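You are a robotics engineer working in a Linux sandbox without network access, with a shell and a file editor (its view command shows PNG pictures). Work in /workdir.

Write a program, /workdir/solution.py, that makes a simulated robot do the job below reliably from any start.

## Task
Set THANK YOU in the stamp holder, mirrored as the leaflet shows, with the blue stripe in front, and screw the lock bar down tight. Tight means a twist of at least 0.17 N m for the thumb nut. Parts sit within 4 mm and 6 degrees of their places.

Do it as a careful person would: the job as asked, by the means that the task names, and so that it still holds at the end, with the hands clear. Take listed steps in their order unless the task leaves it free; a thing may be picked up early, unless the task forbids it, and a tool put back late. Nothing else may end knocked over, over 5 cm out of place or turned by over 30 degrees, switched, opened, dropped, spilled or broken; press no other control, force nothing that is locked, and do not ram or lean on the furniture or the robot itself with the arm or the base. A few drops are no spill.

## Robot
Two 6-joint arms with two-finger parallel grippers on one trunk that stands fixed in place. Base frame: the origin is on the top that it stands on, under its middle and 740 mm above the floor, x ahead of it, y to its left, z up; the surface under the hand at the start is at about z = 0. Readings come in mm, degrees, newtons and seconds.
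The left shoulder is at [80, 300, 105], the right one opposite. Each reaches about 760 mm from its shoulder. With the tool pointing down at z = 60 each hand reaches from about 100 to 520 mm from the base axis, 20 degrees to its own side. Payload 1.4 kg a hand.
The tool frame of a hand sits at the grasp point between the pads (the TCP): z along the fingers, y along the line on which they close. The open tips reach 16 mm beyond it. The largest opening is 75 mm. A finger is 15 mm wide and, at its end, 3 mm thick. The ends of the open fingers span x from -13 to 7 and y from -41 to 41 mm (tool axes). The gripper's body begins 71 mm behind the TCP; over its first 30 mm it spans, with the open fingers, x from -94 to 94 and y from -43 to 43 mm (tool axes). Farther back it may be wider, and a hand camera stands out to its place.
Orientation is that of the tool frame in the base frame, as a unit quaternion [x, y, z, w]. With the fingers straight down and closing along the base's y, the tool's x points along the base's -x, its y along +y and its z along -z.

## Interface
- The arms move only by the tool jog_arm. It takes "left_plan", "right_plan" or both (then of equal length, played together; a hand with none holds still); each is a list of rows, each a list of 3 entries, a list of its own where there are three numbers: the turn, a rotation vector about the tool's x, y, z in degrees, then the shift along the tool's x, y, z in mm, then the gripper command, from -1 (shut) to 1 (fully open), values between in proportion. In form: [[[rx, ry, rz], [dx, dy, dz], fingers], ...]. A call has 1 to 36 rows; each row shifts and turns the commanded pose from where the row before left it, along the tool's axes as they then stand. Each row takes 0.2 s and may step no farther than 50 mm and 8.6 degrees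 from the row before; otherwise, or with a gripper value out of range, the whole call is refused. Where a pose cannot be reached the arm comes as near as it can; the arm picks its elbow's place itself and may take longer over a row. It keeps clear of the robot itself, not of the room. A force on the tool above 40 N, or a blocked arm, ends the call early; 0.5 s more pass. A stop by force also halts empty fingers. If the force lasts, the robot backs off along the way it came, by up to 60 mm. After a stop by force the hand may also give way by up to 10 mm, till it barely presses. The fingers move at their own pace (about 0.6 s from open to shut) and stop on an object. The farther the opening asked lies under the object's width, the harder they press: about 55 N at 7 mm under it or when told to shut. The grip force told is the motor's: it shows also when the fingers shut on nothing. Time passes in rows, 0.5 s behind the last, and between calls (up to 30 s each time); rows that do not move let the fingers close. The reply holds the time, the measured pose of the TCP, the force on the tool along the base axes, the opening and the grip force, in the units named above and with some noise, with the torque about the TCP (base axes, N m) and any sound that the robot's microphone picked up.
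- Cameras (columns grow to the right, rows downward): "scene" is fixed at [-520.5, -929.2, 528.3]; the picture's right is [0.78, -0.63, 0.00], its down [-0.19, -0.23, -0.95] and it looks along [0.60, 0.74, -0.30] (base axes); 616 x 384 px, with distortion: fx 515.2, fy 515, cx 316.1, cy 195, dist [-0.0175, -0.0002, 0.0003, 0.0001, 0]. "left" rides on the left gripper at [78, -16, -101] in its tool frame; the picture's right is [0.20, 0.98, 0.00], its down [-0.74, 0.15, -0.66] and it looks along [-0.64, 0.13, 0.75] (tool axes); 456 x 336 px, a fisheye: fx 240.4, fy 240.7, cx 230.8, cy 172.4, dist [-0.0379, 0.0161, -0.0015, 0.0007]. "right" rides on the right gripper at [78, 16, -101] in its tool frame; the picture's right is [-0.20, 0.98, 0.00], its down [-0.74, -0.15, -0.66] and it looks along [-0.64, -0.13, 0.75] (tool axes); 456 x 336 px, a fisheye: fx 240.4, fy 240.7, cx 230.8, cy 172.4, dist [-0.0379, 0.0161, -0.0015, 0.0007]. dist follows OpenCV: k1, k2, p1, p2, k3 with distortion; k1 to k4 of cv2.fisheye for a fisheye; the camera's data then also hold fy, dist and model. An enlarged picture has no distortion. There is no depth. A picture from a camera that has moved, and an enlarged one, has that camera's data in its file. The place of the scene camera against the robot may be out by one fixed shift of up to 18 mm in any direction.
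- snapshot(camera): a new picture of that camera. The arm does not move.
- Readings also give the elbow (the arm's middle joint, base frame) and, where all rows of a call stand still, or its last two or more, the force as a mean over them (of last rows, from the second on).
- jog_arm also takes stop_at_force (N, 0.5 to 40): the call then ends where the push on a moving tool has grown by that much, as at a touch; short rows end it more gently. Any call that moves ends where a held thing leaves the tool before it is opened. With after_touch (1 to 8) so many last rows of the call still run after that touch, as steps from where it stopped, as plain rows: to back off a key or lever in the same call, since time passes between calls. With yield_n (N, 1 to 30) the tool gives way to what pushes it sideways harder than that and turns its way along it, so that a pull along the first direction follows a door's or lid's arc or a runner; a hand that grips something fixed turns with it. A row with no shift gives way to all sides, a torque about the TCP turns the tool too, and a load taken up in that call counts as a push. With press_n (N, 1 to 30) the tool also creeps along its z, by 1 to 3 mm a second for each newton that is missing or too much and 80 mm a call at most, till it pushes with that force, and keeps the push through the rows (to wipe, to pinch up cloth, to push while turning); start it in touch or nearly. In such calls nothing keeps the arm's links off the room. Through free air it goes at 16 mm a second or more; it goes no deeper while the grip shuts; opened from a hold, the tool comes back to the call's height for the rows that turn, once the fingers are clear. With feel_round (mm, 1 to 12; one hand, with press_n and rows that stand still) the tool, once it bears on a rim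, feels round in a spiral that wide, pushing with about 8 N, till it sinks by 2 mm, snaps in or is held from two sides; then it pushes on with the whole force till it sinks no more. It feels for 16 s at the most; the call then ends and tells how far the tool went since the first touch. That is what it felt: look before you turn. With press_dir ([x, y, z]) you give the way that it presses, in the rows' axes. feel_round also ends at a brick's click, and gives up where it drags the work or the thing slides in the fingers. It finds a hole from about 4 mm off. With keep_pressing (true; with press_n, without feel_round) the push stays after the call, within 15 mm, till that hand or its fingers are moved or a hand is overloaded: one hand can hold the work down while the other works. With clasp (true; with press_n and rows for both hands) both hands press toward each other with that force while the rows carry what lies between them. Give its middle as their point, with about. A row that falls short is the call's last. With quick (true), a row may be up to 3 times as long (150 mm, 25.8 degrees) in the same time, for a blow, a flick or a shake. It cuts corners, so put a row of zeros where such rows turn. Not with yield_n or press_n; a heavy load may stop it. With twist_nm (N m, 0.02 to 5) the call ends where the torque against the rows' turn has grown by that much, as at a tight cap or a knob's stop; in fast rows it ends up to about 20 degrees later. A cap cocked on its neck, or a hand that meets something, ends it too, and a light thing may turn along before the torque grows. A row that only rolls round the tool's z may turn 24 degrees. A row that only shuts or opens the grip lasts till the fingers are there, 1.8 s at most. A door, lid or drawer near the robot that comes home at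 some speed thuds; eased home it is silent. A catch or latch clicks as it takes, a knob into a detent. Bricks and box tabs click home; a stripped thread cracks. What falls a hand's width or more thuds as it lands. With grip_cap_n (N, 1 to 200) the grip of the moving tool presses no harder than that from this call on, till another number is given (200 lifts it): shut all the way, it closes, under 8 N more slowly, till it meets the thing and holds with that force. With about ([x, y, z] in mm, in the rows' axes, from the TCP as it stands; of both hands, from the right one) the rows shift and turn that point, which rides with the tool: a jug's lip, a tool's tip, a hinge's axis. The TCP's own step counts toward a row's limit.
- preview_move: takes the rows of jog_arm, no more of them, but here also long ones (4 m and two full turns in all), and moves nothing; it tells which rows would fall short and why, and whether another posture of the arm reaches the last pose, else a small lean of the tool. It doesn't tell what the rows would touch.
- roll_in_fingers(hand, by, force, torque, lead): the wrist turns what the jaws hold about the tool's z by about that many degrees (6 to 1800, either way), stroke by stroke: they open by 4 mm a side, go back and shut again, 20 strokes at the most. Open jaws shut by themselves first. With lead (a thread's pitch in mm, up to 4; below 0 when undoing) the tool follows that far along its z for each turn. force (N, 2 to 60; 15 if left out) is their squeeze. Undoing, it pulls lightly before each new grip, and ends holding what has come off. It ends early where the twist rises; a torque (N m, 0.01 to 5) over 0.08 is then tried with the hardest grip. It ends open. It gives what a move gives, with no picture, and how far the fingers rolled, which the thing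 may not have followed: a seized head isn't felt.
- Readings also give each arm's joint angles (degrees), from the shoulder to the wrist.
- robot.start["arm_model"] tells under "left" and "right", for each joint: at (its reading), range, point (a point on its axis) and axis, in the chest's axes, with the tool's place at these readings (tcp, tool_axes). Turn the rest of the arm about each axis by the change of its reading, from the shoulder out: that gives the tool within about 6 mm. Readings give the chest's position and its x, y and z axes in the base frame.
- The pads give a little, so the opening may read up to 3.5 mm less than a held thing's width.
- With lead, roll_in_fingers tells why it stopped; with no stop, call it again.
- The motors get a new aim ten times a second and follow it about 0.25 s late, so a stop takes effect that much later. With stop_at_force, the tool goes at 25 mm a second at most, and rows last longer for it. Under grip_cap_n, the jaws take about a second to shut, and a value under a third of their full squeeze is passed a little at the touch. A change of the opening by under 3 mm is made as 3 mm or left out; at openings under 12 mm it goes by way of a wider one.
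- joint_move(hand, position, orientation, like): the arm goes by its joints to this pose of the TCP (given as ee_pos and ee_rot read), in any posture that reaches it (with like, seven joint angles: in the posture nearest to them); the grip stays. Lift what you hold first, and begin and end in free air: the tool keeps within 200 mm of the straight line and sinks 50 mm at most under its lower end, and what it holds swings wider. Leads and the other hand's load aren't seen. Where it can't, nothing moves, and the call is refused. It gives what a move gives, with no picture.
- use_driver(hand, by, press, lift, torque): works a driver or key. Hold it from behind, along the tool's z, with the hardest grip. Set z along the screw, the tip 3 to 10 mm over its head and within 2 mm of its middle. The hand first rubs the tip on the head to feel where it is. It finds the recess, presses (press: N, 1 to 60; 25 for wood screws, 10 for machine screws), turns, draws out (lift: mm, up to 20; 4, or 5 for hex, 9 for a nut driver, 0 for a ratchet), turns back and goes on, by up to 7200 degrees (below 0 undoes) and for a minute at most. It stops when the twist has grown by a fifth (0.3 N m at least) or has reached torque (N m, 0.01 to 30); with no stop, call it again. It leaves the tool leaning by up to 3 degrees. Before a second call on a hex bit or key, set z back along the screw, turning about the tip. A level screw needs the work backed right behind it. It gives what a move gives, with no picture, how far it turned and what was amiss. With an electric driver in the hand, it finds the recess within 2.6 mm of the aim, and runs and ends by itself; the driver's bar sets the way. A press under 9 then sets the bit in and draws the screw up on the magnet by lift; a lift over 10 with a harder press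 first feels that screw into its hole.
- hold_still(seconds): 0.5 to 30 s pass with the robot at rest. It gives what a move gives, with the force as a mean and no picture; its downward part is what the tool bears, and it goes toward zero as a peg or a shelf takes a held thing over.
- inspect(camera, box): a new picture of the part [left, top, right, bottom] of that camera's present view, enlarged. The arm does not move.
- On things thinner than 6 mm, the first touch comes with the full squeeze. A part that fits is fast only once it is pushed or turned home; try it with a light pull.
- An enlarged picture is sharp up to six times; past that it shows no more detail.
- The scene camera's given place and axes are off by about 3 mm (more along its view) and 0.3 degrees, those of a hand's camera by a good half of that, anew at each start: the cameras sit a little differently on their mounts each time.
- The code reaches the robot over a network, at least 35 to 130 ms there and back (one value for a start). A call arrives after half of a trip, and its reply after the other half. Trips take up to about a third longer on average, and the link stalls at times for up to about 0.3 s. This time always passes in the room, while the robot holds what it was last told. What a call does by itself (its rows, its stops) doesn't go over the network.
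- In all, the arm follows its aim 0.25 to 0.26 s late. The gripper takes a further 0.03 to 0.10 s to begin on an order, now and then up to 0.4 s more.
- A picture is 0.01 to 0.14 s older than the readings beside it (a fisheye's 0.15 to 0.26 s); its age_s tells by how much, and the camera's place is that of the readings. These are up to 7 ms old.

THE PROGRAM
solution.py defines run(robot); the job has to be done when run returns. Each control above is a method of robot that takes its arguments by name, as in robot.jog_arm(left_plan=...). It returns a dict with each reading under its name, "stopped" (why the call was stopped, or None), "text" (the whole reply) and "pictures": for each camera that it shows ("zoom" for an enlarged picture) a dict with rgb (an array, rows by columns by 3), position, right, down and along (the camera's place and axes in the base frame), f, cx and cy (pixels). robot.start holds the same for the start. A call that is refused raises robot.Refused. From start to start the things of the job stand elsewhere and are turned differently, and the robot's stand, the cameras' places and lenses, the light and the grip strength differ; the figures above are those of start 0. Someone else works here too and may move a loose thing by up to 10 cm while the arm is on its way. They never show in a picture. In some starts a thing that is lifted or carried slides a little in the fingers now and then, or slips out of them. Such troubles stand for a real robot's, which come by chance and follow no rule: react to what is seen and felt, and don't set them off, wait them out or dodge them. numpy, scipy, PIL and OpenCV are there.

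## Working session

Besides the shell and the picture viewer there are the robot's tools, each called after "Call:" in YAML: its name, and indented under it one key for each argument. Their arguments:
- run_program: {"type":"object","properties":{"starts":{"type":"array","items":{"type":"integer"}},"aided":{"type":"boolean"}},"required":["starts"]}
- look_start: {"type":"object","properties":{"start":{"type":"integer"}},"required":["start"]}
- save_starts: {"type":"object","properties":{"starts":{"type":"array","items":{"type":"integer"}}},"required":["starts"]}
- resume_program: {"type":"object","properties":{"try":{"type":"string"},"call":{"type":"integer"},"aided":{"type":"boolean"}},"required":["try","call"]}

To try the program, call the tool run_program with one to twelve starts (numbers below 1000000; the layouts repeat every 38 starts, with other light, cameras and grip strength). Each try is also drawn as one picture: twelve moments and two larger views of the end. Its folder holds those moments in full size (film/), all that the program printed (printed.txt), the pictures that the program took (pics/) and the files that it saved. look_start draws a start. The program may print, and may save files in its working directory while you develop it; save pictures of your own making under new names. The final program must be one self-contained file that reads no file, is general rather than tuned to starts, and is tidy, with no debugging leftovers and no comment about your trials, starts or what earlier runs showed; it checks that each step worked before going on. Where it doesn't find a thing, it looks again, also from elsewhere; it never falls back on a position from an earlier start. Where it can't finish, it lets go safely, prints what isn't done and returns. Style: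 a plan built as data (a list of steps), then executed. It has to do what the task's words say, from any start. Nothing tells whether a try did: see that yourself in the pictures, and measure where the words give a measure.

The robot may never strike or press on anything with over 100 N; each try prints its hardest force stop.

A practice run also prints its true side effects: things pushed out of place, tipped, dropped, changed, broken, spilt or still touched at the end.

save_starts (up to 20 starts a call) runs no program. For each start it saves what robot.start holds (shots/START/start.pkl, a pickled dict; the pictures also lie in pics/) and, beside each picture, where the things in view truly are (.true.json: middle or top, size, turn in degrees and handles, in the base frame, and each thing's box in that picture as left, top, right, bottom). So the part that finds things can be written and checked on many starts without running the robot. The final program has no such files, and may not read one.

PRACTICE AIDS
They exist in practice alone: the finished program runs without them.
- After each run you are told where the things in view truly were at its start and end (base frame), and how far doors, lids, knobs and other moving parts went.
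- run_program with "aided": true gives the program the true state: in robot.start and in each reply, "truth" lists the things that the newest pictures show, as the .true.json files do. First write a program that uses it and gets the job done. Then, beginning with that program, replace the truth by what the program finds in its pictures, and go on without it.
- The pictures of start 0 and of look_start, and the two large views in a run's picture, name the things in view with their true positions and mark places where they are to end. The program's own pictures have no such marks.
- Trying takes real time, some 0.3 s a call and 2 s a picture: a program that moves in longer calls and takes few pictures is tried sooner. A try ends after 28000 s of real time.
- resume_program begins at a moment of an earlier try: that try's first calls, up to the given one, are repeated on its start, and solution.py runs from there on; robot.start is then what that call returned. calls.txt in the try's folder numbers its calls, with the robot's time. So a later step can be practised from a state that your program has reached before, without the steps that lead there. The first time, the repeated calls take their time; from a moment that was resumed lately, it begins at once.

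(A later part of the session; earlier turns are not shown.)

```bash
cd /workdir; cat dev/parts/10_geometry.py dev/parts/20_view.py dev/parts/30_shapes.py
```

```text
"""Set THANK YOU in the stamp holder and screw the lock bar down.

Lengths are in mm and angles in degrees; a pose is a 4 x 4 matrix.
"""
import contextlib
import functools
import itertools
import re
from dataclasses import dataclass

import cv2
import numpy as np
from scipy import ndimage
from scipy.linalg import block_diag
from scipy.spatial.transform import Rotation


class Trouble(Exception):
    """A step did not work."""


# ---------------------------------------------------------------- geometry

def rot_x(angle):
    c, s = np.cos(np.radians(angle)), np.sin(np.radians(angle))
    return np.array([[1, 0, 0], [0, c, -s], [0, s, c]])


def rot_y(angle):
    c, s = np.cos(np.radians(angle)), np.sin(np.radians(angle))
    return np.array([[c, 0, s], [0, 1, 0], [-s, 0, c]])


def rot_z(angle):
    c, s = np.cos(np.radians(angle)), np.sin(np.radians(angle))
    return np.array([[c, -s, 0], [s, c, 0], [0, 0, 1]])


def pose(rotation=None, position=(0, 0, 0)):
    result = np.eye(4)
    if rotation is not None:
        result[:3, :3] = rotation
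    result[:3, 3] = position
    return result


def shift(x=0.0, y=0.0, z=0.0):
    return pose(None, (x, y, z))


def flat(x, y, yaw, z=0.0):
    return pose(rot_z(yaw), (x, y, z))


def inv(a):
    return pose(a[:3, :3].T, -a[:3, :3].T @ a[:3, 3])


def apply(a, points):
    return np.asarray(points, float) @ a[:3, :3].T + a[:3, 3]


def from_vector(v):
    """Pose from a rotation vector followed by a shift."""
    return pose(cv2.Rodrigues(np.radians(np.array(v[:3], float)))[0], v[3:6])


def to_vector(a):
    return np.r_[np.degrees(Rotation.from_matrix(a[:3, :3]).as_rotvec()), a[:3, 3]]


def blend(a, b, share):
    turn = to_vector(inv(a) @ b)[:3] * share
    return pose(a[:3, :3] @ from_vector(np.r_[turn, 0, 0, 0])[:3, :3], a[:3, 3] + share * (b[:3, 3] - a[:3, 3]))


def yaw_of(a):
    return np.degrees(np.arctan2(a[1, 0] - a[0, 1], a[0, 0] + a[1, 1]))


def tilt_of(a):
    return np.degrees(np.arccos(np.clip(a[2, 2], -1, 1)))


def wrap(angle, period=360.0):
    return (angle + period / 2) % period - period / 2


def norm(v, axis=None):
    return np.linalg.norm(v, axis=axis)


def apart(a, b):
    """Distance of two poses along the table."""
    return norm(a[:2, 3] - b[:2, 3])


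def corners(low, high):
    return np.array(list(itertools.product(*zip(low, high))), float)


def bounds(shape, place, margin=0.0):
    return apply(place, corners(np.array(shape.low) - margin, np.array(shape.high) + margin))


def jacobian(function, x, step=1e-3):
    value = function(x)
    return value, np.array([(function(x + step * unit) - value) / step for unit in np.eye(len(x))]).T


# -------------------------------------------------------------- kinematics

SIDES = {"left": 1, "right": -1}
UPPER_ARM, FOREARM, FOREARM_BEND, WRIST = 264.0, 252.24, 13.76, 74.0
TOOL = np.array([44.0, 0.0, 166.4])
SHOULDER = np.array([20.0, 0.0, 105.0])
JOINT_LOW = np.array([-148, -88, 2, -88, 2, -118.0])
JOINT_HIGH = np.array([173, 118, 175, 88, 178, 118.0])


def arm_foot(side):
    return np.array([60.0, 300.0 * side, 0.0])


def forward(side, q):
    swing, pitch = rot_z(-side * q[0]), rot_y(q[1] + q[2] + q[3])
    wrist = (SHOULDER + UPPER_ARM * rot_y(q[1])[:, 2] + FOREARM * rot_y(q[1] + q[2] - FOREARM_BEND)[:, 2]
             + WRIST * pitch[:, 2])
    rotation = swing @ pitch @ rot_x(-side * (q[4] - 90)) @ rot_z(-side * q[5])
    return pose(rotation, arm_foot(side) + swing @ wrist + rotation @ TOOL)


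def inverse(side, tool):
    """Joint angles for a tool pose, or None beyond the arm's length."""
    wrist = tool[:3, 3] - tool[:3, :3] @ TOOL - arm_foot(side)
    swing = np.degrees(np.arctan2(wrist[1], wrist[0]))
    m = rot_z(-swing) @ tool[:3, :3]
    sideways = -np.degrees(np.arcsin(np.clip(m[1, 2], -1, 1)))
    pitch = np.degrees(np.arctan2(m[0, 2], m[2, 2])) % 360
    roll = np.degrees(np.arctan2(m[1, 0], m[1, 1]))
    x, _, z = rot_z(-swing) @ wrist - SHOULDER - WRIST * rot_y(pitch)[:, 2]
    cosine = (x * x + z * z - UPPER_ARM ** 2 - FOREARM ** 2) / (2 * UPPER_ARM * FOREARM)
    if abs(cosine) > 1:
        return None
    bend = np.arccos(cosine)
    shoulder = np.degrees(np.arctan2(x, z) - np.arctan2(FOREARM * np.sin(bend), UPPER_ARM + FOREARM * cosine))
    elbow = np.degrees(bend) + FOREARM_BEND
    return np.array([-side * swing, shoulder, elbow, pitch - shoulder - elbow, 90 - side * sideways, -side * roll])


def joint_room(q):
    """How far the joint nearest to its end is from it."""
    return -99.0 if q is None else min((q - JOINT_LOW).min(), (JOINT_HIGH - q).min())


# Balls (middle and radius) round the left hand and its camera, in the tool's axes.
HAND_BALLS = np.array([(-4, 0, 4, 15), (-6, 0, -40, 26), (-38, 0, -85, 44), (-63, 0, -81, 46), (-6, 35, -82, 14),
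                       (0, -37, -76, 7), (90, -20, -122, 12), (78, -17, -109, 16)])
WRIST_RADIUS, ARM_RADIUS = 56, 42
# Rods (both ends and radius) round the left half of the trunk: the camera's pole, foot and head, and an arm's base.
TRUNK_RODS = np.array([(17, 0, 59, -145, 0, 460, 19), (-1, 0, 0, -1, 0, 39, 46), (-39, 0, 434, -39, 68, 434, 24),
                       (60, 300, 0, 60, 300, 92, 42), (60, 229, 34, 60, 371, 34, 40)])
PARKED = np.array([-80, 25, 55, 85, 90, 0.0])       # the joint angles of an arm that waits


def upper_arm(side, q):
    """Shoulder and elbow."""
    swing = rot_z(-side * q[0])
    shoulder = arm_foot(side) + swing @ SHOULDER
    return shoulder, shoulder + UPPER_ARM * swing @ rot_y(q[1])[:, 2]


PARKED_RODS = {side: np.r_[np.hstack(upper_arm(side, PARKED)), ARM_RADIUS] for side in SIDES.values()}


def gap_to_robot(side, q):
    """About how far a hand is from where the robot will not let it go: the trunk and the upper arms."""
    tool, (shoulder, elbow) = forward(side, q), upper_arm(side, q)
    wrist = elbow + FOREARM * rot_z(-side * q[0]) @ rot_y(q[1] + q[2] - FOREARM_BEND)[:, 2]
    balls = np.vstack([apply(tool, HAND_BALLS[:, :3] * (1, side, 1)), wrist])
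    balls[:, 2] = np.maximum(balls[:, 2], 35)
    rods = np.vstack([TRUNK_RODS, TRUNK_RODS * (1, -1, 1, 1, -1, 1, 1), np.r_[shoulder, elbow, ARM_RADIUS], PARKED_RODS[-side]])
    offsets, runs = balls[:, None] - rods[:, :3], rods[:, 3:6] - rods[:, :3]
    along = np.clip((offsets * runs).sum(2) / (runs * runs).sum(1), 0, 1)
    return (norm(offsets - along[..., None] * runs, 2) - rods[:, 6] - np.r_[HAND_BALLS[:, 3], WRIST_RADIUS][:, None]).min()


def tool_down(x, y, z, yaw, lean=0.0):
    """Fingers down, the camera looking along yaw; lean tips the fingers that way."""
    return pose(rot_z(yaw) @ rot_y(180 - lean), (x, y, z))
# ---------------------------------------------------------------- pictures

# A finger along the tool's z: where, its edges in x, and its thickness.
FINGER = [(16, -7, 6, 3), (-10, -19, 8, 8), (-30, -29, 10, 15), (-50, -45, 13, 24), (-72, -94, 18, 34)]
PALM = corners((-94, -47, -100), (16, 47, -68))


def camera_pose(picture):
    axes = np.array([picture["right"], picture["down"], picture["along"]]).T
    return pose(Rotation.from_matrix(axes).as_matrix(), picture["position"])


def project(picture, points):
    """Pixels of points given in the camera's axes."""
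    centre = picture["cx"], picture["cy"]
    if picture.get("model") != "fisheye":
        return points[..., :2] / np.maximum(points[..., 2:], 1e-3) * picture["f"] + centre
    radius = np.maximum(norm(points[..., :2], -1), 1e-9)
    angle = np.arctan2(radius, points[..., 2])
    angle = angle * (1 + sum(k * angle ** (2 * i + 2) for i, k in enumerate(picture["dist"])))
    return points[..., :2] * (angle / radius)[..., None] * (picture["f"], picture["fy"]) + centre


def sample(image, pixels, smooth=cv2.INTER_LINEAR):
    grid = pixels.reshape(-1, pixels.shape[-2], 2).astype(np.float32)
    values = cv2.remap(image, grid, None, smooth, borderMode=cv2.BORDER_REPLICATE)
    return values.reshape(pixels.shape[:-1] + image.shape[2:])


class View:
    """A picture of a hand's camera; camera() gives the best known pose that it was taken from."""

    def __init__(self, picture, camera, tool, width):
        self.picture, self.camera, self.tool, self.width = picture, camera, tool, width
        self.f = picture["f"]
        self.size = np.array(picture["rgb"].shape[1::-1])
        self.rgb = cv2.GaussianBlur(picture["rgb"].astype(np.float32), (0, 0), 0.7) + 8
        self.grain = 2.5 * np.median(abs(np.log(self.rgb[2:, :, 1] / self.rgb[:-2, :, 1])))
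        self.hand = self.hand_mask(2.5, 2.5)

    def pixels(self, points):
        return project(self.picture, points)

    def fill(self, mask, points):
        """Mark the outline of a convex body given in the camera's axes."""
        outline = np.clip(self.pixels(points), -5000, 5000).round().astype(np.int32)
        cv2.fillConvexPoly(mask, cv2.convexHull(outline), 1)

    def blank(self):
        return np.zeros(self.size[::-1], np.uint8)

    def hand_mask(self, margin, inward):
        mask = self.blank()
        for side, sections in itertools.product((-1, 1), zip(FINGER, FINGER[1:])):
            self.fill(mask, apply(self.tool, [[x, side * (self.width / 2 + y), z + margin]
                                              for z, back, front, thick in sections
                                              for x in (back - margin, front + margin)
                                              for y in (-inward, thick + margin)]))
        self.fill(mask, apply(self.tool, PALM))
        return mask

    def shows(self, pixels):
        index = np.clip(pixels.round().astype(int), 0, self.size - 1)
        return (pixels > 2).all(-1) & (pixels < self.size - 3).all(-1) & (self.hand[index[..., 1], index[..., 0]] == 0)


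class Plan:
    """A square of a level plane as one view shows it, redrawn from straight above."""

    def __init__(self, view, centre, half, z, step):
        self.view, self.z, self.step, self.origin = view, z, step, np.array(centre[:2]) - half
        ticks = np.arange(0, 2 * half, step)
        x, y = np.meshgrid(self.origin[0] + ticks, self.origin[1] + ticks)
        self.points = np.dstack([x, y, np.full_like(x, z)])
        self.pixels = view.pixels(apply(inv(view.camera()), self.points))
        self.seen = view.shows(self.pixels)
        self.red, self.green, self.blue = np.moveaxis(np.log(sample(view.rgb, self.pixels)), -1, 0)
        self.warmth = self.red - self.blue

    def level(self, image, share=50):
        return np.percentile(image[self.seen], share) if self.seen.any() else 0.0

    def covered_by(self, things):
        """Where the view shows one of these things, each given by its shape and its pose in the camera's axes."""
        mask = self.view.blank()
        for shape, place in things:
            if place[2, 3] > 20:
                self.view.fill(mask, bounds(shape, place, 4))
        return sample(mask, self.pixels) > 0

    def disc(self, radius):
        return cv2.getStructuringElement(cv2.MORPH_ELLIPSE, (2 * round(radius / self.step) + 1,) * 2)

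    def blobs(self, mask, least, most):
        """The points of each connected part of a mask whose area lies between these bounds."""
        count, labels, stats, _ = cv2.connectedComponentsWithStats((mask & self.seen).astype(np.uint8))
        return [self.points[labels == k][:, :2] for k in range(1, count)
                if least < stats[k, cv2.CC_STAT_AREA] * self.step ** 2 < most]


def strip_of(points):
    """Pose, length and width of the narrowest rectangle round level points."""
    (x, y), (a, b), angle = cv2.minAreaRect(points.astype(np.float32))
    return flat(x, y, angle if a > b else angle + 90), max(a, b), min(a, b)


# ------------------------------------------------- fitting shapes to edges

# How the logarithms of red, green and blue change across an edge, going outward; the last entry
# is 1 where the change may have either sign.
PLATE, BLUE, RIM = (2.3, .3, -1.7, 0), (.5, .1, -.5, 0), (.33, .34, .33, 0)
WOOD, BRASS, INK, FOLD = (-1, 0, 1, 0), (-.5, 0, .5, 0), (0, .5, 0, 0), (.33, .34, .33, 1)


def edge_points(points, along, outward, look):
    """One row for each point of an edge: place, direction, outward direction and look."""
    return np.hstack([points] + [np.broadcast_to(part, (len(points), np.shape(part)[-1])) for part in (along, outward, look)])


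def straight_edge(a, b, outward, look, step, trim=1.2):
    a, b = np.array(a, float), np.array(b, float)
    length = norm(b - a)
    along = (b - a) / length
    return edge_points(a + np.linspace(trim, length - trim, max(3, int(length / step)))[:, None] * along, along, outward, look)


def box_edges(low, high, eye, outline, fold, steps, chamfer=0.0):
    """The edges of a box that can be seen from eye; its top edges may have a chamfer."""
    ends, edges = np.array([low, high], float), []
    for axis, first, second in itertools.product(range(3), (0, 1), (0, 1)):
        i, j = (axis + 1) % 3, (axis + 2) % 3
        a, faces = ends[0].copy(), np.eye(3)[[i, j]] * [[2 * first - 1], [2 * second - 1]]
        a[[i, j]] = ends[first, i], ends[second, j]
        run, step = (ends[1] - ends[0]) * np.eye(3)[axis], steps[axis]
        facing = faces @ (eye - a) / norm(eye - a)
        lines = a - faces * (chamfer if faces[:, 2].max() > 0 else 0)
        if facing.min() <= 0 < facing.max():
            a = lines[abs(facing).argmax()]
            edges.append(straight_edge(a, a + run, faces.sum(0), outline, step))
        elif facing.min() > 0.15 and fold:
            edges += [straight_edge(b, b + run, faces.sum(0), fold, 2 * step) for b in lines]
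    return edges


def round_edge(centre, radius, outward, look, count):
    angles = np.linspace(0, 2 * np.pi, count, endpoint=False)
    radial = np.c_[np.cos(angles), np.sin(angles), np.zeros(count)]
    return edge_points(centre + radius * radial, np.cross((0, 0, 1), radial), outward * radial, look)


def drum_edges(radius, heights, eye, outline, count):
    """The edges of an upright cylinder that can be seen from eye."""
    sides = np.outer((-1, 1), np.cross((0, 0, 1), eye)) / (norm(eye[:2]) + 1e-9)
    edges = [straight_edge(radius * side + (0, 0, heights[0]), radius * side + (0, 0, heights[1]), side, outline, 2)
             for side in sides if norm(eye[:2]) > abs(eye[2])]
    for z, up in zip(heights, (-1, 1)):
        ring = round_edge((0, 0, z), radius, 1, outline, count)
        flank, face = ((eye - ring[:, :3]) * ring[:, 6:9]).sum(1) > 0, up * (eye[2] - z) > 0
        ring[:, 8], ring[flank & face, 9:] = up, FOLD
        edges.append(ring[flank | face])
    return edges


def hidden(points, eye, boxes):
    """Which points have one of the boxes (pose, low corner, high corner) between them and the eye."""
    result = np.zeros(len(points), bool)
    for place, low, high in boxes:
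        start = apply(inv(place), points)
        ray = apply(inv(place), eye) - start + 1e-9
        a, b = (low - start) / ray, (high - start) / ray
        result |= np.maximum(np.minimum(a, b).max(1), 0) < np.minimum(np.maximum(a, b).min(1), 1)
< truncated lines 362-377 >
..., None] + 1e-9
    normal = along[:, ::-1] * (1, -1)
    normal *= np.sign((outward * normal).sum(1) + 1e-12)[:, None]
    offsets = np.arange(-2 * reach - 3, 2 * reach + 4) / 2
    grid = pixels[:, None] + offsets[:, None] * (stride * normal)[:, None]
    profile = sum(sample(view.rgb, grid + k * along[:, None], cv2.INTER_CUBIC) for k in (-2, 0, 2)) / 3
    level = ndimage.uniform_filter1d(profile, 25, axis=1, mode="nearest")[:, 2:-2]
    response = np.einsum("nkc,nc->nk", (profile[:, 4:] - profile[:, :-4]) / level, edges[:, 9:12])
    response = np.where(edges[:, 12:] > 0, abs(response), response)
    free = view.shows(grid[:, 2:-2])
    in_view = free[:, free.shape[1] // 2] & (local[:, 2] > 10)
    before, middle, after = response[:, :-2], response[:, 1:-1], response[:, 2:]
    peaks = np.where((middle >= before) & (middle > after) & free[:, :-2] & free[:, 2:], middle, 0)
    offsets = offsets[3:-3] + np.clip((before - after) / np.minimum(before - 2 * middle + after, -1e-9) / 4, -.5, .5)
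    best = np.arange(len(edges))[:, None], np.argsort(-peaks)[:, :4]
    strength = np.maximum(peaks[best] - view.grain, 0) * in_view[:, None]
    slope = np.c_[normal, -(normal * local[:, :2]).sum(1, keepdims=True) / depth] * view.f / depth / stride @ place[:3, :3]
    return offsets[best], strength / (strength + .06), np.c_[np.radians(np.cross(edges[:, :3], slope)), slope], in_view


@dataclass
class Sight:
    """A shape as one view shows it."""
    pose: np.ndarray        # in the camera's axes
    cov: np.ndarray         # of a turn and a shift in the shape's own axes
    score: float            # how well its edges in view were found, from 0 to 1
    shown: float            # share of its edges that are in view
    surprise: float = 0.0


def fit_once(view, shape, start, guess, reach, prior, covers, random):
    place = start
    scale = view.f / max(guess[2, 3], 50)
    slack = max(.8, shape.rough * scale)
    for pixels, count in zip(np.geomspace(max(reach * scale, 3 * slack), 3 * slack, 4), (64, 32, 12, 1)):
        edges = shape.edges(inv(place)[:3, 3])
        total = len(edges)
        edges = edges[~hidden(apply(place, edges[:, :3]), np.zeros(3), covers)]
        if len(edges) < 10:
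            return Sight(guess, np.eye(6), 0.0, 0.0)
        offsets, clarity, slope, in_view = search_edges(view, place, edges, round(pixels))
        squares = (slope[:, :, None] * slope[:, None]).reshape(-1, 36)
        drift = to_vector(inv(guess) @ place)
        tries = random.multivariate_normal(np.zeros(6), np.linalg.inv(
            (in_view @ squares).reshape(6, 6) * 24 / (in_view.sum() + 1) / pixels ** 2 + prior), count)
        tries[0] = 0
        for width in np.geomspace(max(pixels / 5, slack), max(pixels / 15, slack), 6):
            miss = offsets - (tries @ slope.T)[..., None]
            match = clarity * np.exp(-.5 * (miss / width) ** 2)
            miss, match = np.take_along_axis(miss, match.argmax(2)[..., None], 2)[..., 0], match.max(2)
            info = (match @ squares).reshape(-1, 6, 6) / width ** 2
            pull = (match * miss) @ slope / width ** 2 - (drift + tries) @ prior
            tries += np.linalg.solve(info + prior, pull[..., None])[..., 0]
        best = (match.sum(1) - ((drift + tries) ** 2 @ prior).sum(1)).argmax()
        place = place @ from_vector(tries[best])
    ray = np.r_[0, 0, 0, inv(place)[:3, 3] * shape.depth_error]
    cov = (np.linalg.inv(info[best] / 2 + np.eye(6) * 1e-6) + np.outer(ray, ray)
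           + np.diag(np.r_[shape.turn_error, .14, .14, .14] ** 2))
    return Sight(place, cov, match[best].sum() / max(in_view.sum(), 10), in_view.sum() / total)


def fit_shape(view, shape, guess, reach, spread, covers=(), starts=1):
    """Fit a shape, guessed in the camera's axes and up to reach mm off; covers are boxes that may hide it."""
    random = np.random.default_rng(0)
    prior = np.diag(1 / np.array(spread, float) ** 2)
    best = fit_once(view, shape, guess, guess, reach, prior, covers, random)
    for k in range(1, starts):
        start = (guess if k % 2 else best.pose) @ from_vector(random.normal(size=6) * spread / 2)
        best = max(best, fit_once(view, shape, start, guess, reach, prior, covers, random), key=lambda s: s.score * s.shown)
    return best
# ------------------------------------------------------- the things' shapes

# The holder's origin is on the table under the middle of its rib; x runs along the rib, and the
# blue stripe lies toward -y.
FLOOR, RIB_TOP, WALL_TOP = 12.0, 17.85, 22.65
POCKET_END, POCKET_INNER, POCKET_MIDDLE, POCKET_OUTER = 51.1, 9.0, 21.53, 34.07
LAST_LANE = 38.7     # a block passes the end wall safely with its middle no farther out
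STUD_X, STUD_TOP = 70.0, 42.0
SWEPT_RADIUS = 113.0  # the holder needs this much room to turn
FRONT_YAW = -90.0     # the turn at which its stripe is toward the robot
THREAD_TOP, PITCH = 36.0, 1.0   # a nut drops onto its stud till its foot is this high
NUT_SEAT = 29.85      # and is screwed down to this height


def box(low, high, place=np.eye(4), inset=0.0):
    return place, np.minimum(low, high) + inset, np.maximum(low, high) - inset


class Holder:
    rough, depth_error, turn_error = .2, .001, (.1, .1, .1)
    low, high = (-90, -51.8, 2), (90, 44.85, FLOOR)
    stripe_middle = -46.5
    parts = ([box(low, high, inset=.25), box((-82.7, -POCKET_INNER, 0), (82.7, POCKET_INNER, RIB_TOP), inset=.25)]
             + [box((-57, s * POCKET_OUTER, 0), (57, s * 39.8, WALL_TOP), inset=.25) for s in (-1, 1)]
             + [box((t * POCKET_END, s * POCKET_INNER, 0), (t * 57, s * 39.8, WALL_TOP), inset=.25)
                for s in (-1, 1) for t in (-1, 1)]
             + [box((s * STUD_X - 5, -5, 0), (s * STUD_X + 5, 5, STUD_TOP)) for s in (-1, 1)])

    def __init__(self):
        step, (x, front, back, z) = 4, (40.05, -50.45, -42.6, 12.7)
        end, inner, outer, top = POCKET_END, POCKET_INNER, POCKET_OUTER, WALL_TOP
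        lines = [((-x, front, z), (x, front, z), (0, -1, 0), BLUE), ((-x, back, z), (x, back, z), (0, 1, 0), BLUE)]
        for s in (-1, 1):
            lines += [((s * x, front, z), (s * x, back, z), (s, 0, 0), BLUE),
                      ((-end, s * outer, top), (end, s * outer, top), (0, s, 0), RIM),
                      ((-57, s * 39.8, top), (57, s * 39.8, top), (0, -s, 0), FOLD),
                      ((-82.7, s * inner, RIB_TOP), (82.7, s * inner, RIB_TOP), (0, -s, 0), RIM),
                      ((s * 82.7, -inner, RIB_TOP), (s * 82.7, inner, RIB_TOP), (-s, 0, 0), FOLD)]
            for t in (-1, 1):
                lines += [((t * end, s * inner, top), (t * end, s * outer, top), (t, 0, 0), RIM),
                          ((t * 57, s * inner, top), (t * 57, s * 39.8, top), (-t, 0, 0), FOLD)]
        self.lines = np.vstack([straight_edge(*line, step) for line in lines])

    def edges(self, eye):
        edges = np.vstack(box_edges(self.low, self.high, eye, PLATE, FOLD, (4, 4, 4)) + [self.lines])
        return edges[~hidden(edges[:, :3], eye, self.parts)]


class Stud:
    """The part of a stud that stands out of the lock bar; its origin is the middle of its tip."""
    rough, depth_error, turn_error = .15, .05, (100, 100, 100)
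    low, high = (-3, -3, -11), (3, 3, 0)
    radius, tip_radius, chamfer = 2.95, 2.05, 1.2

    def edges(self, eye):
        toward = eye * (1, 1, 0) / norm(eye[:2])
        shoulder = round_edge((0, 0, -self.chamfer), self.radius, 1, FOLD, 36)
        flanks = [straight_edge(self.radius * side + (0, 0, self.low[2]), self.radius * side, side, FOLD, .5)
                  for side in np.outer((-1, 1), np.cross((0, 0, 1), toward))]
        return np.vstack(flanks + [shoulder[abs(shoulder[:, 6:9] @ toward + .3) < .35],
                                   round_edge((0, 0, 0), self.tip_radius, 1, FOLD, 24)])


HOLDER, STUD = Holder(), Stud()

# The middle lines of each letter's strokes, as seen on its block from above.
RING = [(5.6 * np.cos(t), 7.1 * np.sin(t)) for t in np.linspace(0, 2 * np.pi, 25)]
BOWL = [(5.5 * np.cos(t), -1.8 - 5.4 * np.sin(t)) for t in np.linspace(0, np.pi, 13)]
STROKES = {
    "T": [[(-7, 7), (7, 7)], [(0, 7), (0, -8.5)]],
    "H": [[(-5.5, -8.5), (-5.5, 8.5)], [(5.5, -8.5), (5.5, 8.5)], [(-5.5, 0), (5.5, 0)]],
    "A": [[(-6.1, -8.1), (0, 8.1), (6.1, -8.1)], [(-4, -3.2), (4, -3.2)]],
    "N": [[(-5.7, -8.5), (-5.7, 8.5)], [(5.7, -8.5), (5.7, 8.5)], [(-5.3, -7.7), (5.3, 7.7)]],
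    "K": [[(5.7, -8.5), (5.7, 8.5)], [(-6.1, 7.7), (4.8, -1.9)], [(-6.1, -7.7), (1.2, 1.2)]],
    "Y": [[(0, -8.5), (0, -.7)], [(-6.2, 7.6), (0, -.7), (6.2, 7.6)]],
    "O": [RING + RING[1:2]],
    "U": [[(5.5, 8.5)] + BOWL + [(-5.5, 8.5)]],
    "V": [[(-6.1, 8.1), (0, -8.1), (6.1, 8.1)]],
    "E": [[(5.4, -8.5), (5.4, 8.5)], [(-5.6, 7), (5.4, 7)], [(-4.2, 0), (5.4, 0)], [(-5.6, -7), (5.4, -7)]],
    "L": [[(5.4, -8.5), (5.4, 8.5)], [(-5.8, -7), (5.4, -7)]],
}
STROKE_WIDTH = 3.0
SPARE_LETTERS = ("V", "E", "L")


def glyph_outlines(name):
    """Polygons that together cover a glyph."""
    if name == "heart":
        t = np.linspace(0, 2 * np.pi, 60)
        y = 13 * np.cos(t) - 5 * np.cos(2 * t) - 2 * np.cos(3 * t) - np.cos(4 * t)
        return [np.c_[7.8 * np.sin(t) ** 3, .495 * y + 1.2]]
    outlines = []
    for line in map(np.array, STROKES[name]):
        across = np.diff(line, axis=0)[:, ::-1] * (1.0, -1.0)
        across *= STROKE_WIDTH / 2 / norm(across, 1)[:, None]
        outlines += [np.array([a + n, b + n, b - n, a - n]) for a, b, n in zip(line, line[1:], across)]
        outlines += [np.array([p + m, p + n, p - m, p - n]) for p, m, n in zip(line[1:], across, across[1:])]
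    return outlines


class Block:
    """A wooden block with a raised glyph, upright toward +y; its origin is the middle of its foot."""
    rough, depth_error, turn_error = .2, .005, (.5, .5, .5)
    low, high = (-10, -12, 0), (10, 12, 30)
    relief = 33.0
    grips, grip_height, lean, sways = (0, 90, 180, 270), 23, 10, (0, -14, 14, -28, 28)
    raster, half = 10, 16

    def __init__(self, name):
        self.name = name
        self.turns = 2 if name in ("H", "N", "O") else 1
        self.mask = np.zeros((2 * self.half * self.raster + 1,) * 2, np.uint8)
        for outline in glyph_outlines(name):
            cv2.fillPoly(self.mask, [((outline + self.half) * self.raster).round().astype(np.int32)], 1)
        rim = np.vstack([c[::10, 0] for c in cv2.findContours(self.mask, cv2.RETR_LIST, cv2.CHAIN_APPROX_NONE)[0]])
        slope = np.dstack(np.gradient(cv2.GaussianBlur(self.mask.astype(np.float32), (0, 0), 5))[::-1])[rim[:, 1], rim[:, 0]]
        straight = norm(slope, 1) > .92 * np.median(norm(slope, 1))
        self.rim = rim[straight] / self.raster - self.half
        self.outward = -slope[straight] / norm(slope[straight], 1)[:, None]

    def inked(self, points):
        index = np.clip(((points + self.half) * self.raster).round().astype(int), 0, len(self.mask) - 1)
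        return self.mask[index[..., 1], index[..., 0]] > 0

    def edges(self, eye):
        edges = box_edges(self.low, self.high, eye, WOOD, FOLD, (1.2, 1.2, 1.2), .5)
        if eye[2] > self.relief + 5:
            facing = ((eye[:2] - self.rim) * self.outward).sum(1) > 0
            z = np.where(facing, self.high[2], self.relief)
            run = (eye[:2] - self.rim) / (eye[2] - z)[:, None]
            heights = np.linspace(self.high[2], self.relief, 6)[:, None] - z
            clear = ~self.inked(self.rim + .5 * self.outward + heights[..., None] * run).any(0)
            outward = np.c_[self.outward, np.zeros(len(z))]
            edges.append(edge_points(np.c_[self.rim, z], np.cross((0, 0, 1), outward), outward, INK)[clear])
        return np.vstack(edges)


class Bar:
    """The lock bar, with its length along x."""
    name, turns = "bar", 2
    rough, depth_error, turn_error = .2, .012, (2.5, 1, .2)
    low, high = (-82.2, -8.75, 0), (82.2, 8.75, 12)
    hole = 3.75
    grips, grip_height, lean, sways = (0,), 12.5, 5, (0,)

    def edges(self, eye):
        return np.vstack(box_edges(self.low, self.high, eye, INK, None, (5, .8, 1.5), .7)
                         + [round_edge((s * STUD_X, 0, self.high[2]), self.hole, 1, INK, 32) for s in (-1, 1)])


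class Nut:
    """A knurled thumb nut."""
    name, turns = "nut", 12
    rough, depth_error, turn_error = .4, .01, (2, 2, 1000)
    low, high = (-12.5, -12.5, 0), (12.5, 12.5, 13)
    radius, hole, boss, boss_radius = 12.2, 3.2, 3.6, 6.5
    grips, grip_height, lean, sways = (0,), 11.5, 0, (0, -10, 10)

    def edges(self, eye):
        edges = drum_edges(self.radius, (self.boss, self.high[2]), eye, BRASS, 48)
        if eye[2] < self.boss + .25 * norm(eye):
            edges += drum_edges(self.boss_radius, (0, self.boss), eye, FOLD, 24)
        if abs(eye[2] - self.boss) > .15 * norm(eye):
            edges.append(round_edge((0, 0, self.high[2] * (eye[2] > 0)), self.hole, 1, FOLD, 20))
        return np.vstack(edges)


class Wood:
    """The body of a block as a plain box, whatever its glyph; on a side, the glyph is at its +x end."""
    name = "block"

    def __init__(self, length, width, top, bottom=0):
        self.low, self.high = (-length / 2, -width / 2, bottom), (length / 2, width / 2, top)

    def edges(self, eye):
        return np.vstack(box_edges(self.low, self.high, eye, WOOD, FOLD, (1.2, 1.2, 5), .5))


class Fallen:
    """A shape that is not on its foot, but has the pose lying.

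    Turned by tip and let go, it drops onto its foot, or onto a side if it was upside down.
    """
    rough, depth_error, turn_error = .25, .005, (1, 1, 1)
    lean, sways = 0, (0, -14, 14)

    def __init__(self, shape, lying, grip_height, turns=1, grips=(0, 180), tip=rot_y(-74), tipping_leans=(34, 42)):
        self.shape, self.lying, self.name = shape, lying, "fallen " + shape.name
        self.grip_height, self.turns, self.grips, self.tipping_leans = grip_height, turns, grips, tipping_leans
        self.low, self.high = (tuple(end(bounds(shape, lying), 0)) for end in (np.min, np.max))
        self.tipped = shift(z=-bounds(self, pose(tip))[:, 2].min()) @ pose(tip)

    def edges(self, eye):
        edges = self.shape.edges(apply(inv(self.lying), eye))
        edges[:, :9] = (edges[:, :9].reshape(-1, 3) @ self.lying[:3, :3].T).reshape(-1, 9)
        edges[:, :3] += self.lying[:3, 3]
        return edges


BLOCKS = {name: Block(name) for name in list(STROKES) + ["heart"]}
BAR, NUT = Bar(), Nut()
FALLEN_BLOCKS = [Fallen(Wood(30, 24, 20), pose(), 12), Fallen(Wood(30, 20, 24), pose(), 16),
                 Fallen(Wood(20, 24, 33, 3), pose(), 25, 2, Block.grips)]
NUT_ON_RIM = Fallen(NUT, pose(rot_y(90), (-10, 0, NUT.radius)), 10)
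NUT_ON_HEAD = Fallen(NUT, pose(rot_y(180), (0, 0, NUT.high[2])), 8, 12, (0,))
BAR_ON_SIDE = Fallen(BAR, pose(rot_x(90), (0, 6, 8.75)), 17, 2, (0,), rot_x(48), (0, 10, -10))
ROUND = (NUT, NUT_ON_HEAD)
FALLEN = {BAR: [BAR_ON_SIDE], NUT: [NUT_ON_RIM, NUT_ON_HEAD]} | dict.fromkeys(BLOCKS.values(), FALLEN_BLOCKS)
```

```bash
cd /workdir; cat dev/parts/40_find.py dev/parts/50_calibration.py
```

```text
# ---------------------------------------------------------- finding things

GLYPH_TURNS = np.arange(0, 360, 10)


def peaks_of(plan, image, least, spacing):
    """Rows and columns of an image's peaks, the highest first."""
    found = np.argwhere((image > least) & (image == cv2.dilate(image, plan.disc(spacing))) & plan.seen)
    return sorted(map(tuple, found), key=lambda index: -image[index])


def holder_guesses(view, centre, half):
    """Where the holder would stand, for each blue stripe in view."""
    plan = Plan(view, centre, half, FLOOR, 1.0)
    bluer, cooler = plan.blue - plan.green, -plan.warmth
    mask = (bluer > plan.level(bluer) + .22) & (cooler > plan.level(cooler) + .5)
    guesses = []
    for points in plan.blobs(mask, 200, 1300):
        place, length, width = strip_of(points)
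        if 55 < length < 105 and width < 16:
            guesses += [place @ flat(0, 0, turn) @ shift(y=-HOLDER.stripe_middle) for turn in (0, 180)]
    return guesses


def bar_guesses(view, centre, half):
    """Where dark strips of the bar's size lie."""
    plan = Plan(view, centre, half, BAR.high[2] / 2, 1.5)
    dark = cv2.morphologyEx(plan.red, cv2.MORPH_BLACKHAT, np.ones((25, 25), np.uint8))
    guesses = []
    for least in (.5, .8):
        mask = cv2.morphologyEx((dark > least).astype(np.uint8), cv2.MORPH_OPEN, plan.disc(5)) > 0
        for place, length, width in map(strip_of, plan.blobs(mask, 1800, 6500)):
            if 148 < length < 190 and width < 38 and all(apart(place, other) > 15 for other in guesses):
                guesses.append(place)
    return guesses


def nut_guesses(view, centre, half):
    """Where plain brass discs with a dark hole lie."""
    plan = Plan(view, centre, half, NUT.high[2], 1.0)
    yellow = plan.green - plan.blue
    brass = cv2.morphologyEx(yellow - plan.level(yellow), cv2.MORPH_CLOSE, plan.disc(5))
    dark = cv2.morphologyEx(plan.red, cv2.MORPH_BLACKHAT, plan.disc(5))
    hole = cv2.GaussianBlur(dark, (0, 0), 1.5)
    rim = plan.disc(10) - np.pad(plan.disc(5), 5)
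    hole -= 4 * cv2.filter2D(dark, -1, rim / rim.sum())
    hole *= cv2.erode(brass, plan.disc(8)) > .2
    return [flat(*plan.points[index][:2], 0) for index in peaks_of(plan, hole, .12, 10)[:6]]


def brass_spots(view, centre, half, known):
    """Middles of the patches of brass of a nut's size, but for those in the known shapes and poses."""
    plan = Plan(view, centre, half, 10, 1.0)
    yellow = plan.green - plan.blue
    brass = ((yellow > plan.level(yellow) + .35) & ~plan.covered_by(known)).astype(np.uint8)
    return [points.mean(0) for points in plan.blobs(cv2.morphologyEx(brass, cv2.MORPH_OPEN, plan.disc(3)) > 0, 200, 1100)]


@functools.lru_cache(12)
def glyph_patterns(smear):
    """The top of every block at every turn, a millimetre to the pixel; smear is the relief's shift in the view."""
    grid = np.dstack(np.meshgrid(*[np.arange(-15.25, 15.5, .5)] * 2))
    rotations = np.array([rot_z(turn)[:2, :2] for turn in GLYPH_TURNS])[:, None]

    def coarse(mask):
        return mask.reshape(-1, 31, 2, 31, 2).mean((2, 4), dtype=np.float32).reshape(-1, 31 * 31)

    faces = coarse((abs(grid @ rotations) < (9.5, 11.5)).all(-1))
    layers = [(grid - share * np.array(smear)) @ rotations for share in (0, .5, 1)]
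    patterns = np.array([coarse(~np.any([block.inked(layer) for layer in layers], 0)) for block in BLOCKS.values()])
    patterns -= (patterns * faces).sum(-1, keepdims=True) / faces.sum(-1, keepdims=True)
    return faces, patterns * faces / np.sqrt((patterns ** 2 * faces).sum(-1, keepdims=True))


def guess_block(view, point):
    """The standing block whose top fits best near a point: its shape, its place and how well it fits."""
    plan = Plan(view, point, 20.5, Block.high[2], .5)
    eye = view.camera()[:3, 3]
    faces, patterns = glyph_patterns(tuple(np.round((point - eye[:2]) * 3 / (eye[2] - plan.z))))
    patch = cv2.resize(plan.green - plan.green.mean(), (41, 41), interpolation=cv2.INTER_AREA)
    windows = np.lib.stride_tricks.sliding_window_view(patch, (31, 31)).reshape(121, -1).T
    contrast = np.sqrt(np.maximum(faces @ windows ** 2 - (faces @ windows) ** 2 / faces.sum(1, keepdims=True), 1))
    match = patterns @ windows / contrast
    if np.percentile(plan.red - plan.green, 97) < np.median(plan.red - plan.green) + .4:
        match[list(BLOCKS).index("heart")] = 0
    kind, turn, offset = np.unravel_index(match.argmax(), match.shape)
    place = flat(*(point + np.array(divmod(offset, 11))[::-1] - 5.25), GLYPH_TURNS[turn])
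    return list(BLOCKS.values())[kind], place, match.max()


def block_guesses(view, centre, half):
    """Shape and place for each glyph on wood."""
    plan = Plan(view, centre, half, Block.high[2] + 1.5, 1.0)
    ink = cv2.morphologyEx(plan.green, cv2.MORPH_BLACKHAT, np.ones((19, 19), np.uint8))
    wood = cv2.blur((plan.warmth > plan.level(plan.warmth) + .2).astype(np.float32), (27, 27))
    ink = cv2.GaussianBlur(np.minimum(ink, .8) * plan.seen, (0, 0), 5) * (wood > .2)
    guesses = [guess_block(view, plan.points[index][:2]) for index in peaks_of(plan, ink, .14, 9)[:25]]
    return [(shape, place) for shape, place, match in guesses if match > .7]


def read_glyph(view, place):
    """Which block has this pose in the camera's axes: how alike it looks, its shape and its turn against the pose."""
    grid = np.dstack(np.meshgrid(np.arange(-9, 9.1, .5), np.arange(-11, 11.1, .5), Block.high[2]))
    pixels, eye = view.pixels(apply(place, grid)), inv(place)[:3, 3]
    free = view.shows(pixels)
    if free.mean() < .8:
        return 0.0, None, 0
    red, green, blue = np.moveaxis(sample(view.rgb, pixels), -1, 0)
    woody = np.log(green / blue) + .25 * np.log(green)
    run = (eye[:2] - grid[..., :2]) / (eye[2] - Block.high[2])
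    readings = []
    for block, turn in itertools.product(BLOCKS.values(), (0, 180)):
        ink = np.any([block.inked((grid[..., :2] + h * run) @ rot_z(turn)[:2, :2]) for h in range(4)], 0)
        pattern = cv2.GaussianBlur((~ink).astype(np.float32), (0, 0), 1.6)
        is_red = np.median((red / green)[ink]) > 1.5 * np.median((red / green)[~ink])
        if is_red == (block.name == "heart"):
            readings.append((np.corrcoef(pattern[free], woody[free])[0, 1], block, turn))
    return max(readings, key=lambda reading: reading[0], default=(0.0, None, 0))


def blocks_in(view, centre, half):
    """Shape and sight of each block that stands in this square of the table."""
    to_camera, found = inv(view.camera()), []
    for shape, place in block_guesses(view, centre, half):
        sight = fit_shape(view, shape, to_camera @ place, 4, (2, 2, 5, 3, 3, 3))
        likeness, read, turn = read_glyph(view, sight.pose)
        if likeness > .7 and (read is not shape or turn):
            shape, sight = read, fit_shape(view, read, sight.pose @ flat(0, 0, turn), 2, (2, 2, 3, 2, 2, 2))
        if likeness > .7 and sight.score > .4:
            found.append((shape, sight))
    return found


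def nuts_in(view, centre, half):
    """Shape and sight of each nut in this square of the table that may be upright."""
    sights = [fit_shape(view, NUT, inv(view.camera()) @ place, 4, (2, 2, 5, 3, 3, 3)) for place in nut_guesses(view, centre, half)]
    return [(NUT, sight) for sight in sights if sight.score > .45 and sight.shown > .6]


def any_nuts_in(view, centre, half, known):
    """Shape and sight of each nut, however it lies, but for those in the known shapes and poses."""
    to_camera, found = inv(view.camera()), nuts_in(view, centre, half)
    for spot in brass_spots(view, centre, half, known)[:4]:
        upright = [fit for fit in found if fit[0] is NUT and norm((view.camera() @ fit[1].pose)[:2, 3] - spot) < 15]
        guesses = [(NUT_ON_HEAD, flat(*spot, 0))] + [(NUT_ON_RIM, flat(*spot, yaw) @ shift(2.5)) for yaw in range(0, 360, 30)]
        shape, sight = max(((shape, fit_shape(view, shape, to_camera @ place, 5, (1, 1, 15, 4, 4, 2))) for shape, place in guesses),
                           key=lambda fit: fit[1].score)
        if sight.shown > .6 and sight.score > max([.5] + [other.score + .03 for _, other in upright]):
            found = [fit for fit in found if all(fit is not other for other in upright)] + [(shape, sight)]
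    return found


def shades_in(view, shape, place, low, high):
    """The brightness at points of a box in a fallen block's axes, as far as they can be seen."""
    points = np.stack(np.meshgrid(*map(np.linspace, low, high, (8, 8, 8))), -1).reshape(-1, 3)
    pixels = view.pixels(apply(place, points))
    seen = view.shows(pixels) & ~hidden(points, inv(place)[:3, 3], [box(shape.low, shape.high, inset=.1)])
    return sample(view.rgb, pixels)[seen, 1]


def fallen_blocks_in(view, centre, half, known):
    """Shape and sight of each plain wooden box of a block's size, but for those in the known shapes and poses."""
    plan, to_camera = Plan(view, centre, half, 14, 1.0), inv(view.camera())
    wood = (plan.warmth > plan.level(plan.warmth) + .2) & ~plan.covered_by(known)
    found = []
    for points in plan.blobs(cv2.morphologyEx(wood.astype(np.uint8), cv2.MORPH_OPEN, plan.disc(4)) > 0, 400, 2200)[:4]:
        fits = [(shape, fit_shape(view, shape, to_camera @ flat(*points.mean(0), yaw), 7, (1, 1, 15, 5, 5, 2)))
                for shape in FALLEN_BLOCKS for yaw in range(0, 180, 30)]
        shape, sight = max(fits, key=lambda fit: fit[1].score * np.sqrt(fit[1].shown))
        x, y, z = shape.high
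        top = shades_in(view, shape, sight.pose, (2 - x, 2 - y, z), (x - 2, y - 2, z))
        if sight.score > .42 and sight.shown > .55 and len(top) > 300 and np.percentile(top, 6) > .56 * np.percentile(top, 90):
            end = max((sight.pose, sight.pose @ flat(0, 0, 180)), key=lambda end: (
                (shades_in(view, shape, end, (x + .3, 3 - y, 3), (x + 2.7, y - 3, z - 3)) < .5 * np.median(top)) - .15).sum())
            found.append((shape, fit_shape(view, shape, end, 2, (2, 2, 3, 2, 2, 2))))
    return found


def bare_table(view):
    """The pixels that show nothing but the table."""
    log = np.log(view.rgb)
    light = cv2.GaussianBlur(log.mean(2), (0, 0), .8)
    smooth = (np.hypot(*np.gradient(light)) < .018) & (view.hand == 0) & (light > 3.3)
    tint = cv2.GaussianBlur(log[..., ::2] - log[..., 1:2], (0, 0), 1.5)
    usual = smooth & (light > np.percentile(light[smooth], 35))
    tint -= np.median(tint[usual], 0)
    plain = smooth & (abs(tint.sum(2)) < .1) & (abs(np.diff(tint)[..., 0]) < .25) & (light > np.median(light[usual]) - .75)
    plain = cv2.morphologyEx(plain.astype(np.uint8), cv2.MORPH_OPEN, np.ones((5, 5), np.uint8))
    _, labels, stats, _ = cv2.connectedComponentsWithStats(plain, connectivity=4)
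    return (plain > 0) & (stats[labels, cv2.CC_STAT_AREA] > 2000)


def spots_in(view, reach, known=()):
    """Middles of the small patches of wood or brass colour, the nearest to the camera first, but for the known things."""
    below = view.camera()[:2, 3]
    plan = Plan(view, below, reach, 15, 2.0)
    warm = cv2.morphologyEx(cv2.blur(plan.warmth, (3, 3)), cv2.MORPH_TOPHAT, np.ones((25, 25), np.uint8)) > .2
    spots = [points.mean(0) for points in plan.blobs(warm & ~plan.covered_by(known), 200, 5000)]
    return sorted((spot for spot in spots if norm(spot - below) < reach), key=lambda spot: norm(spot - below))


def standing(camera, shape, sight, z=0.0):
    """Where a sighted shape stands if its foot is level and at this height."""
    eye, top = camera[:3, 3], apply(camera @ sight.pose, (0, 0, shape.high[2]))
    x, y, _ = eye + (top - eye) * (z + shape.high[2] - eye[2]) / (top[2] - eye[2])
    return flat(x, y, yaw_of(camera @ sight.pose), z)
# ------------------------------------------------------------- calibration

# What sets an arm apart from its readings, with the usual size and spread of each part.
OFFSET, STAND, MOUNT, FLEX, LOCAL = slice(0, 6), slice(6, 12), slice(12, 18), 18, slice(19, 25)
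LOCAL_SPREAD = np.array([.12, .08, .08, .12, .12, .12])
ERROR_MEAN = np.r_[0, 1.7, 0, 0, 0, 0, 0, -1.4, 0, 2, 0, -3, np.zeros(6), 1.1, np.zeros(6)]
ERROR_SPREAD = np.r_[1.2, .8, .6, 4, 2, 5, .6, .6, .1, 15, 3, 3, .25, .25, .25, 2, 2, 2, .4, LOCAL_SPREAD]
ERRORS = len(ERROR_MEAN)
ITSELF = np.eye(4)


def stand_of(side, error):
    return shift(*arm_foot(side)) @ from_vector(error[STAND]) @ shift(*-arm_foot(side))


def joint_error(q, error):
    result = error[OFFSET] + error[LOCAL]
    result[3] += error[FLEX] * np.sin(np.radians(q[1:4].sum()))
    return result


def true_tool(side, q, error):
    return stand_of(side, error) @ forward(side, q + joint_error(q, error))


class Calibration:
    """Kalman filter over the errors of both arms and the holder's place on the table."""

    HOLDER = slice(2 * ERRORS, 2 * ERRORS + 3)

    def __init__(self):
        self.mean = np.r_[ERROR_MEAN, ERROR_MEAN, 0, 0, 0]
        self.cov = np.diag(np.r_[ERROR_SPREAD, ERROR_SPREAD, 1, 1, 1] ** 2)

    @staticmethod
    def part(side):
        return slice(0, ERRORS) if side > 0 else slice(ERRORS, 2 * ERRORS)

    def error(self, side):
        return self.mean[self.part(side)]

    @property
    def holder(self):
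        return flat(*self.mean[self.HOLDER])

    def loosen_holder(self, along, about):
        self.cov[self.HOLDER, self.HOLDER] += np.diag(np.array([along, along, about]) ** 2)

    def loosen_arm(self, side):
        self.cov[self.part(side), self.part(side)] += np.diag((ERROR_SPREAD / 3) ** 2)

    def reset_holder(self, place):
        self.mean[self.HOLDER] = place[0, 3], place[1, 3], yaw_of(place)
        self.loosen_holder(100, 50)

    def moved(self, side, change):
        """What is left of an arm's error changes with its posture."""
        index = np.arange(len(self.mean))[self.part(side)][LOCAL]
        keep = np.exp(-norm(change) / 25 - np.minimum(abs(change), .3))
        self.mean[index] *= keep
        self.cov[index] *= keep[:, None]
        self.cov[:, index] *= keep
        self.cov[index, index] += (1 - keep ** 2) * LOCAL_SPREAD ** 2

    def observe(self, view, sight, gate, part=None):
        """Take in the sight of a thing on the table, or of a part with this pose in the holder.

        Gives the place of the thing or the holder, or None if the sight is too surprising.
        """
        mean, cov = self.mean, self.cov
        if part is None:
            part, guess = ITSELF, view.camera(mean) @ sight.pose
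            mean = np.r_[mean, guess[:2, 3], yaw_of(guess)]
            cov = block_diag(cov, np.eye(3) * 100 ** 2)
        state = mean
        for _ in range(3):
            miss, slope = jacobian(lambda x: to_vector(inv(view.camera(x) @ sight.pose) @ flat(*x[-3:]) @ part), state)
            miss = miss + slope @ (mean - state)
            weight = np.linalg.inv(slope @ cov @ slope.T + sight.cov)
            gain = cov @ slope.T @ weight
            state = mean - gain @ miss
        sight.surprise = np.sqrt(miss @ weight @ miss)
        if sight.surprise > gate:
            return None
        size = len(self.mean)
        cov = (cov - gain @ slope @ cov)[:size, :size]
        self.mean, self.cov = state[:size], (cov + cov.T) / 2
        return flat(*state[-3:])
```

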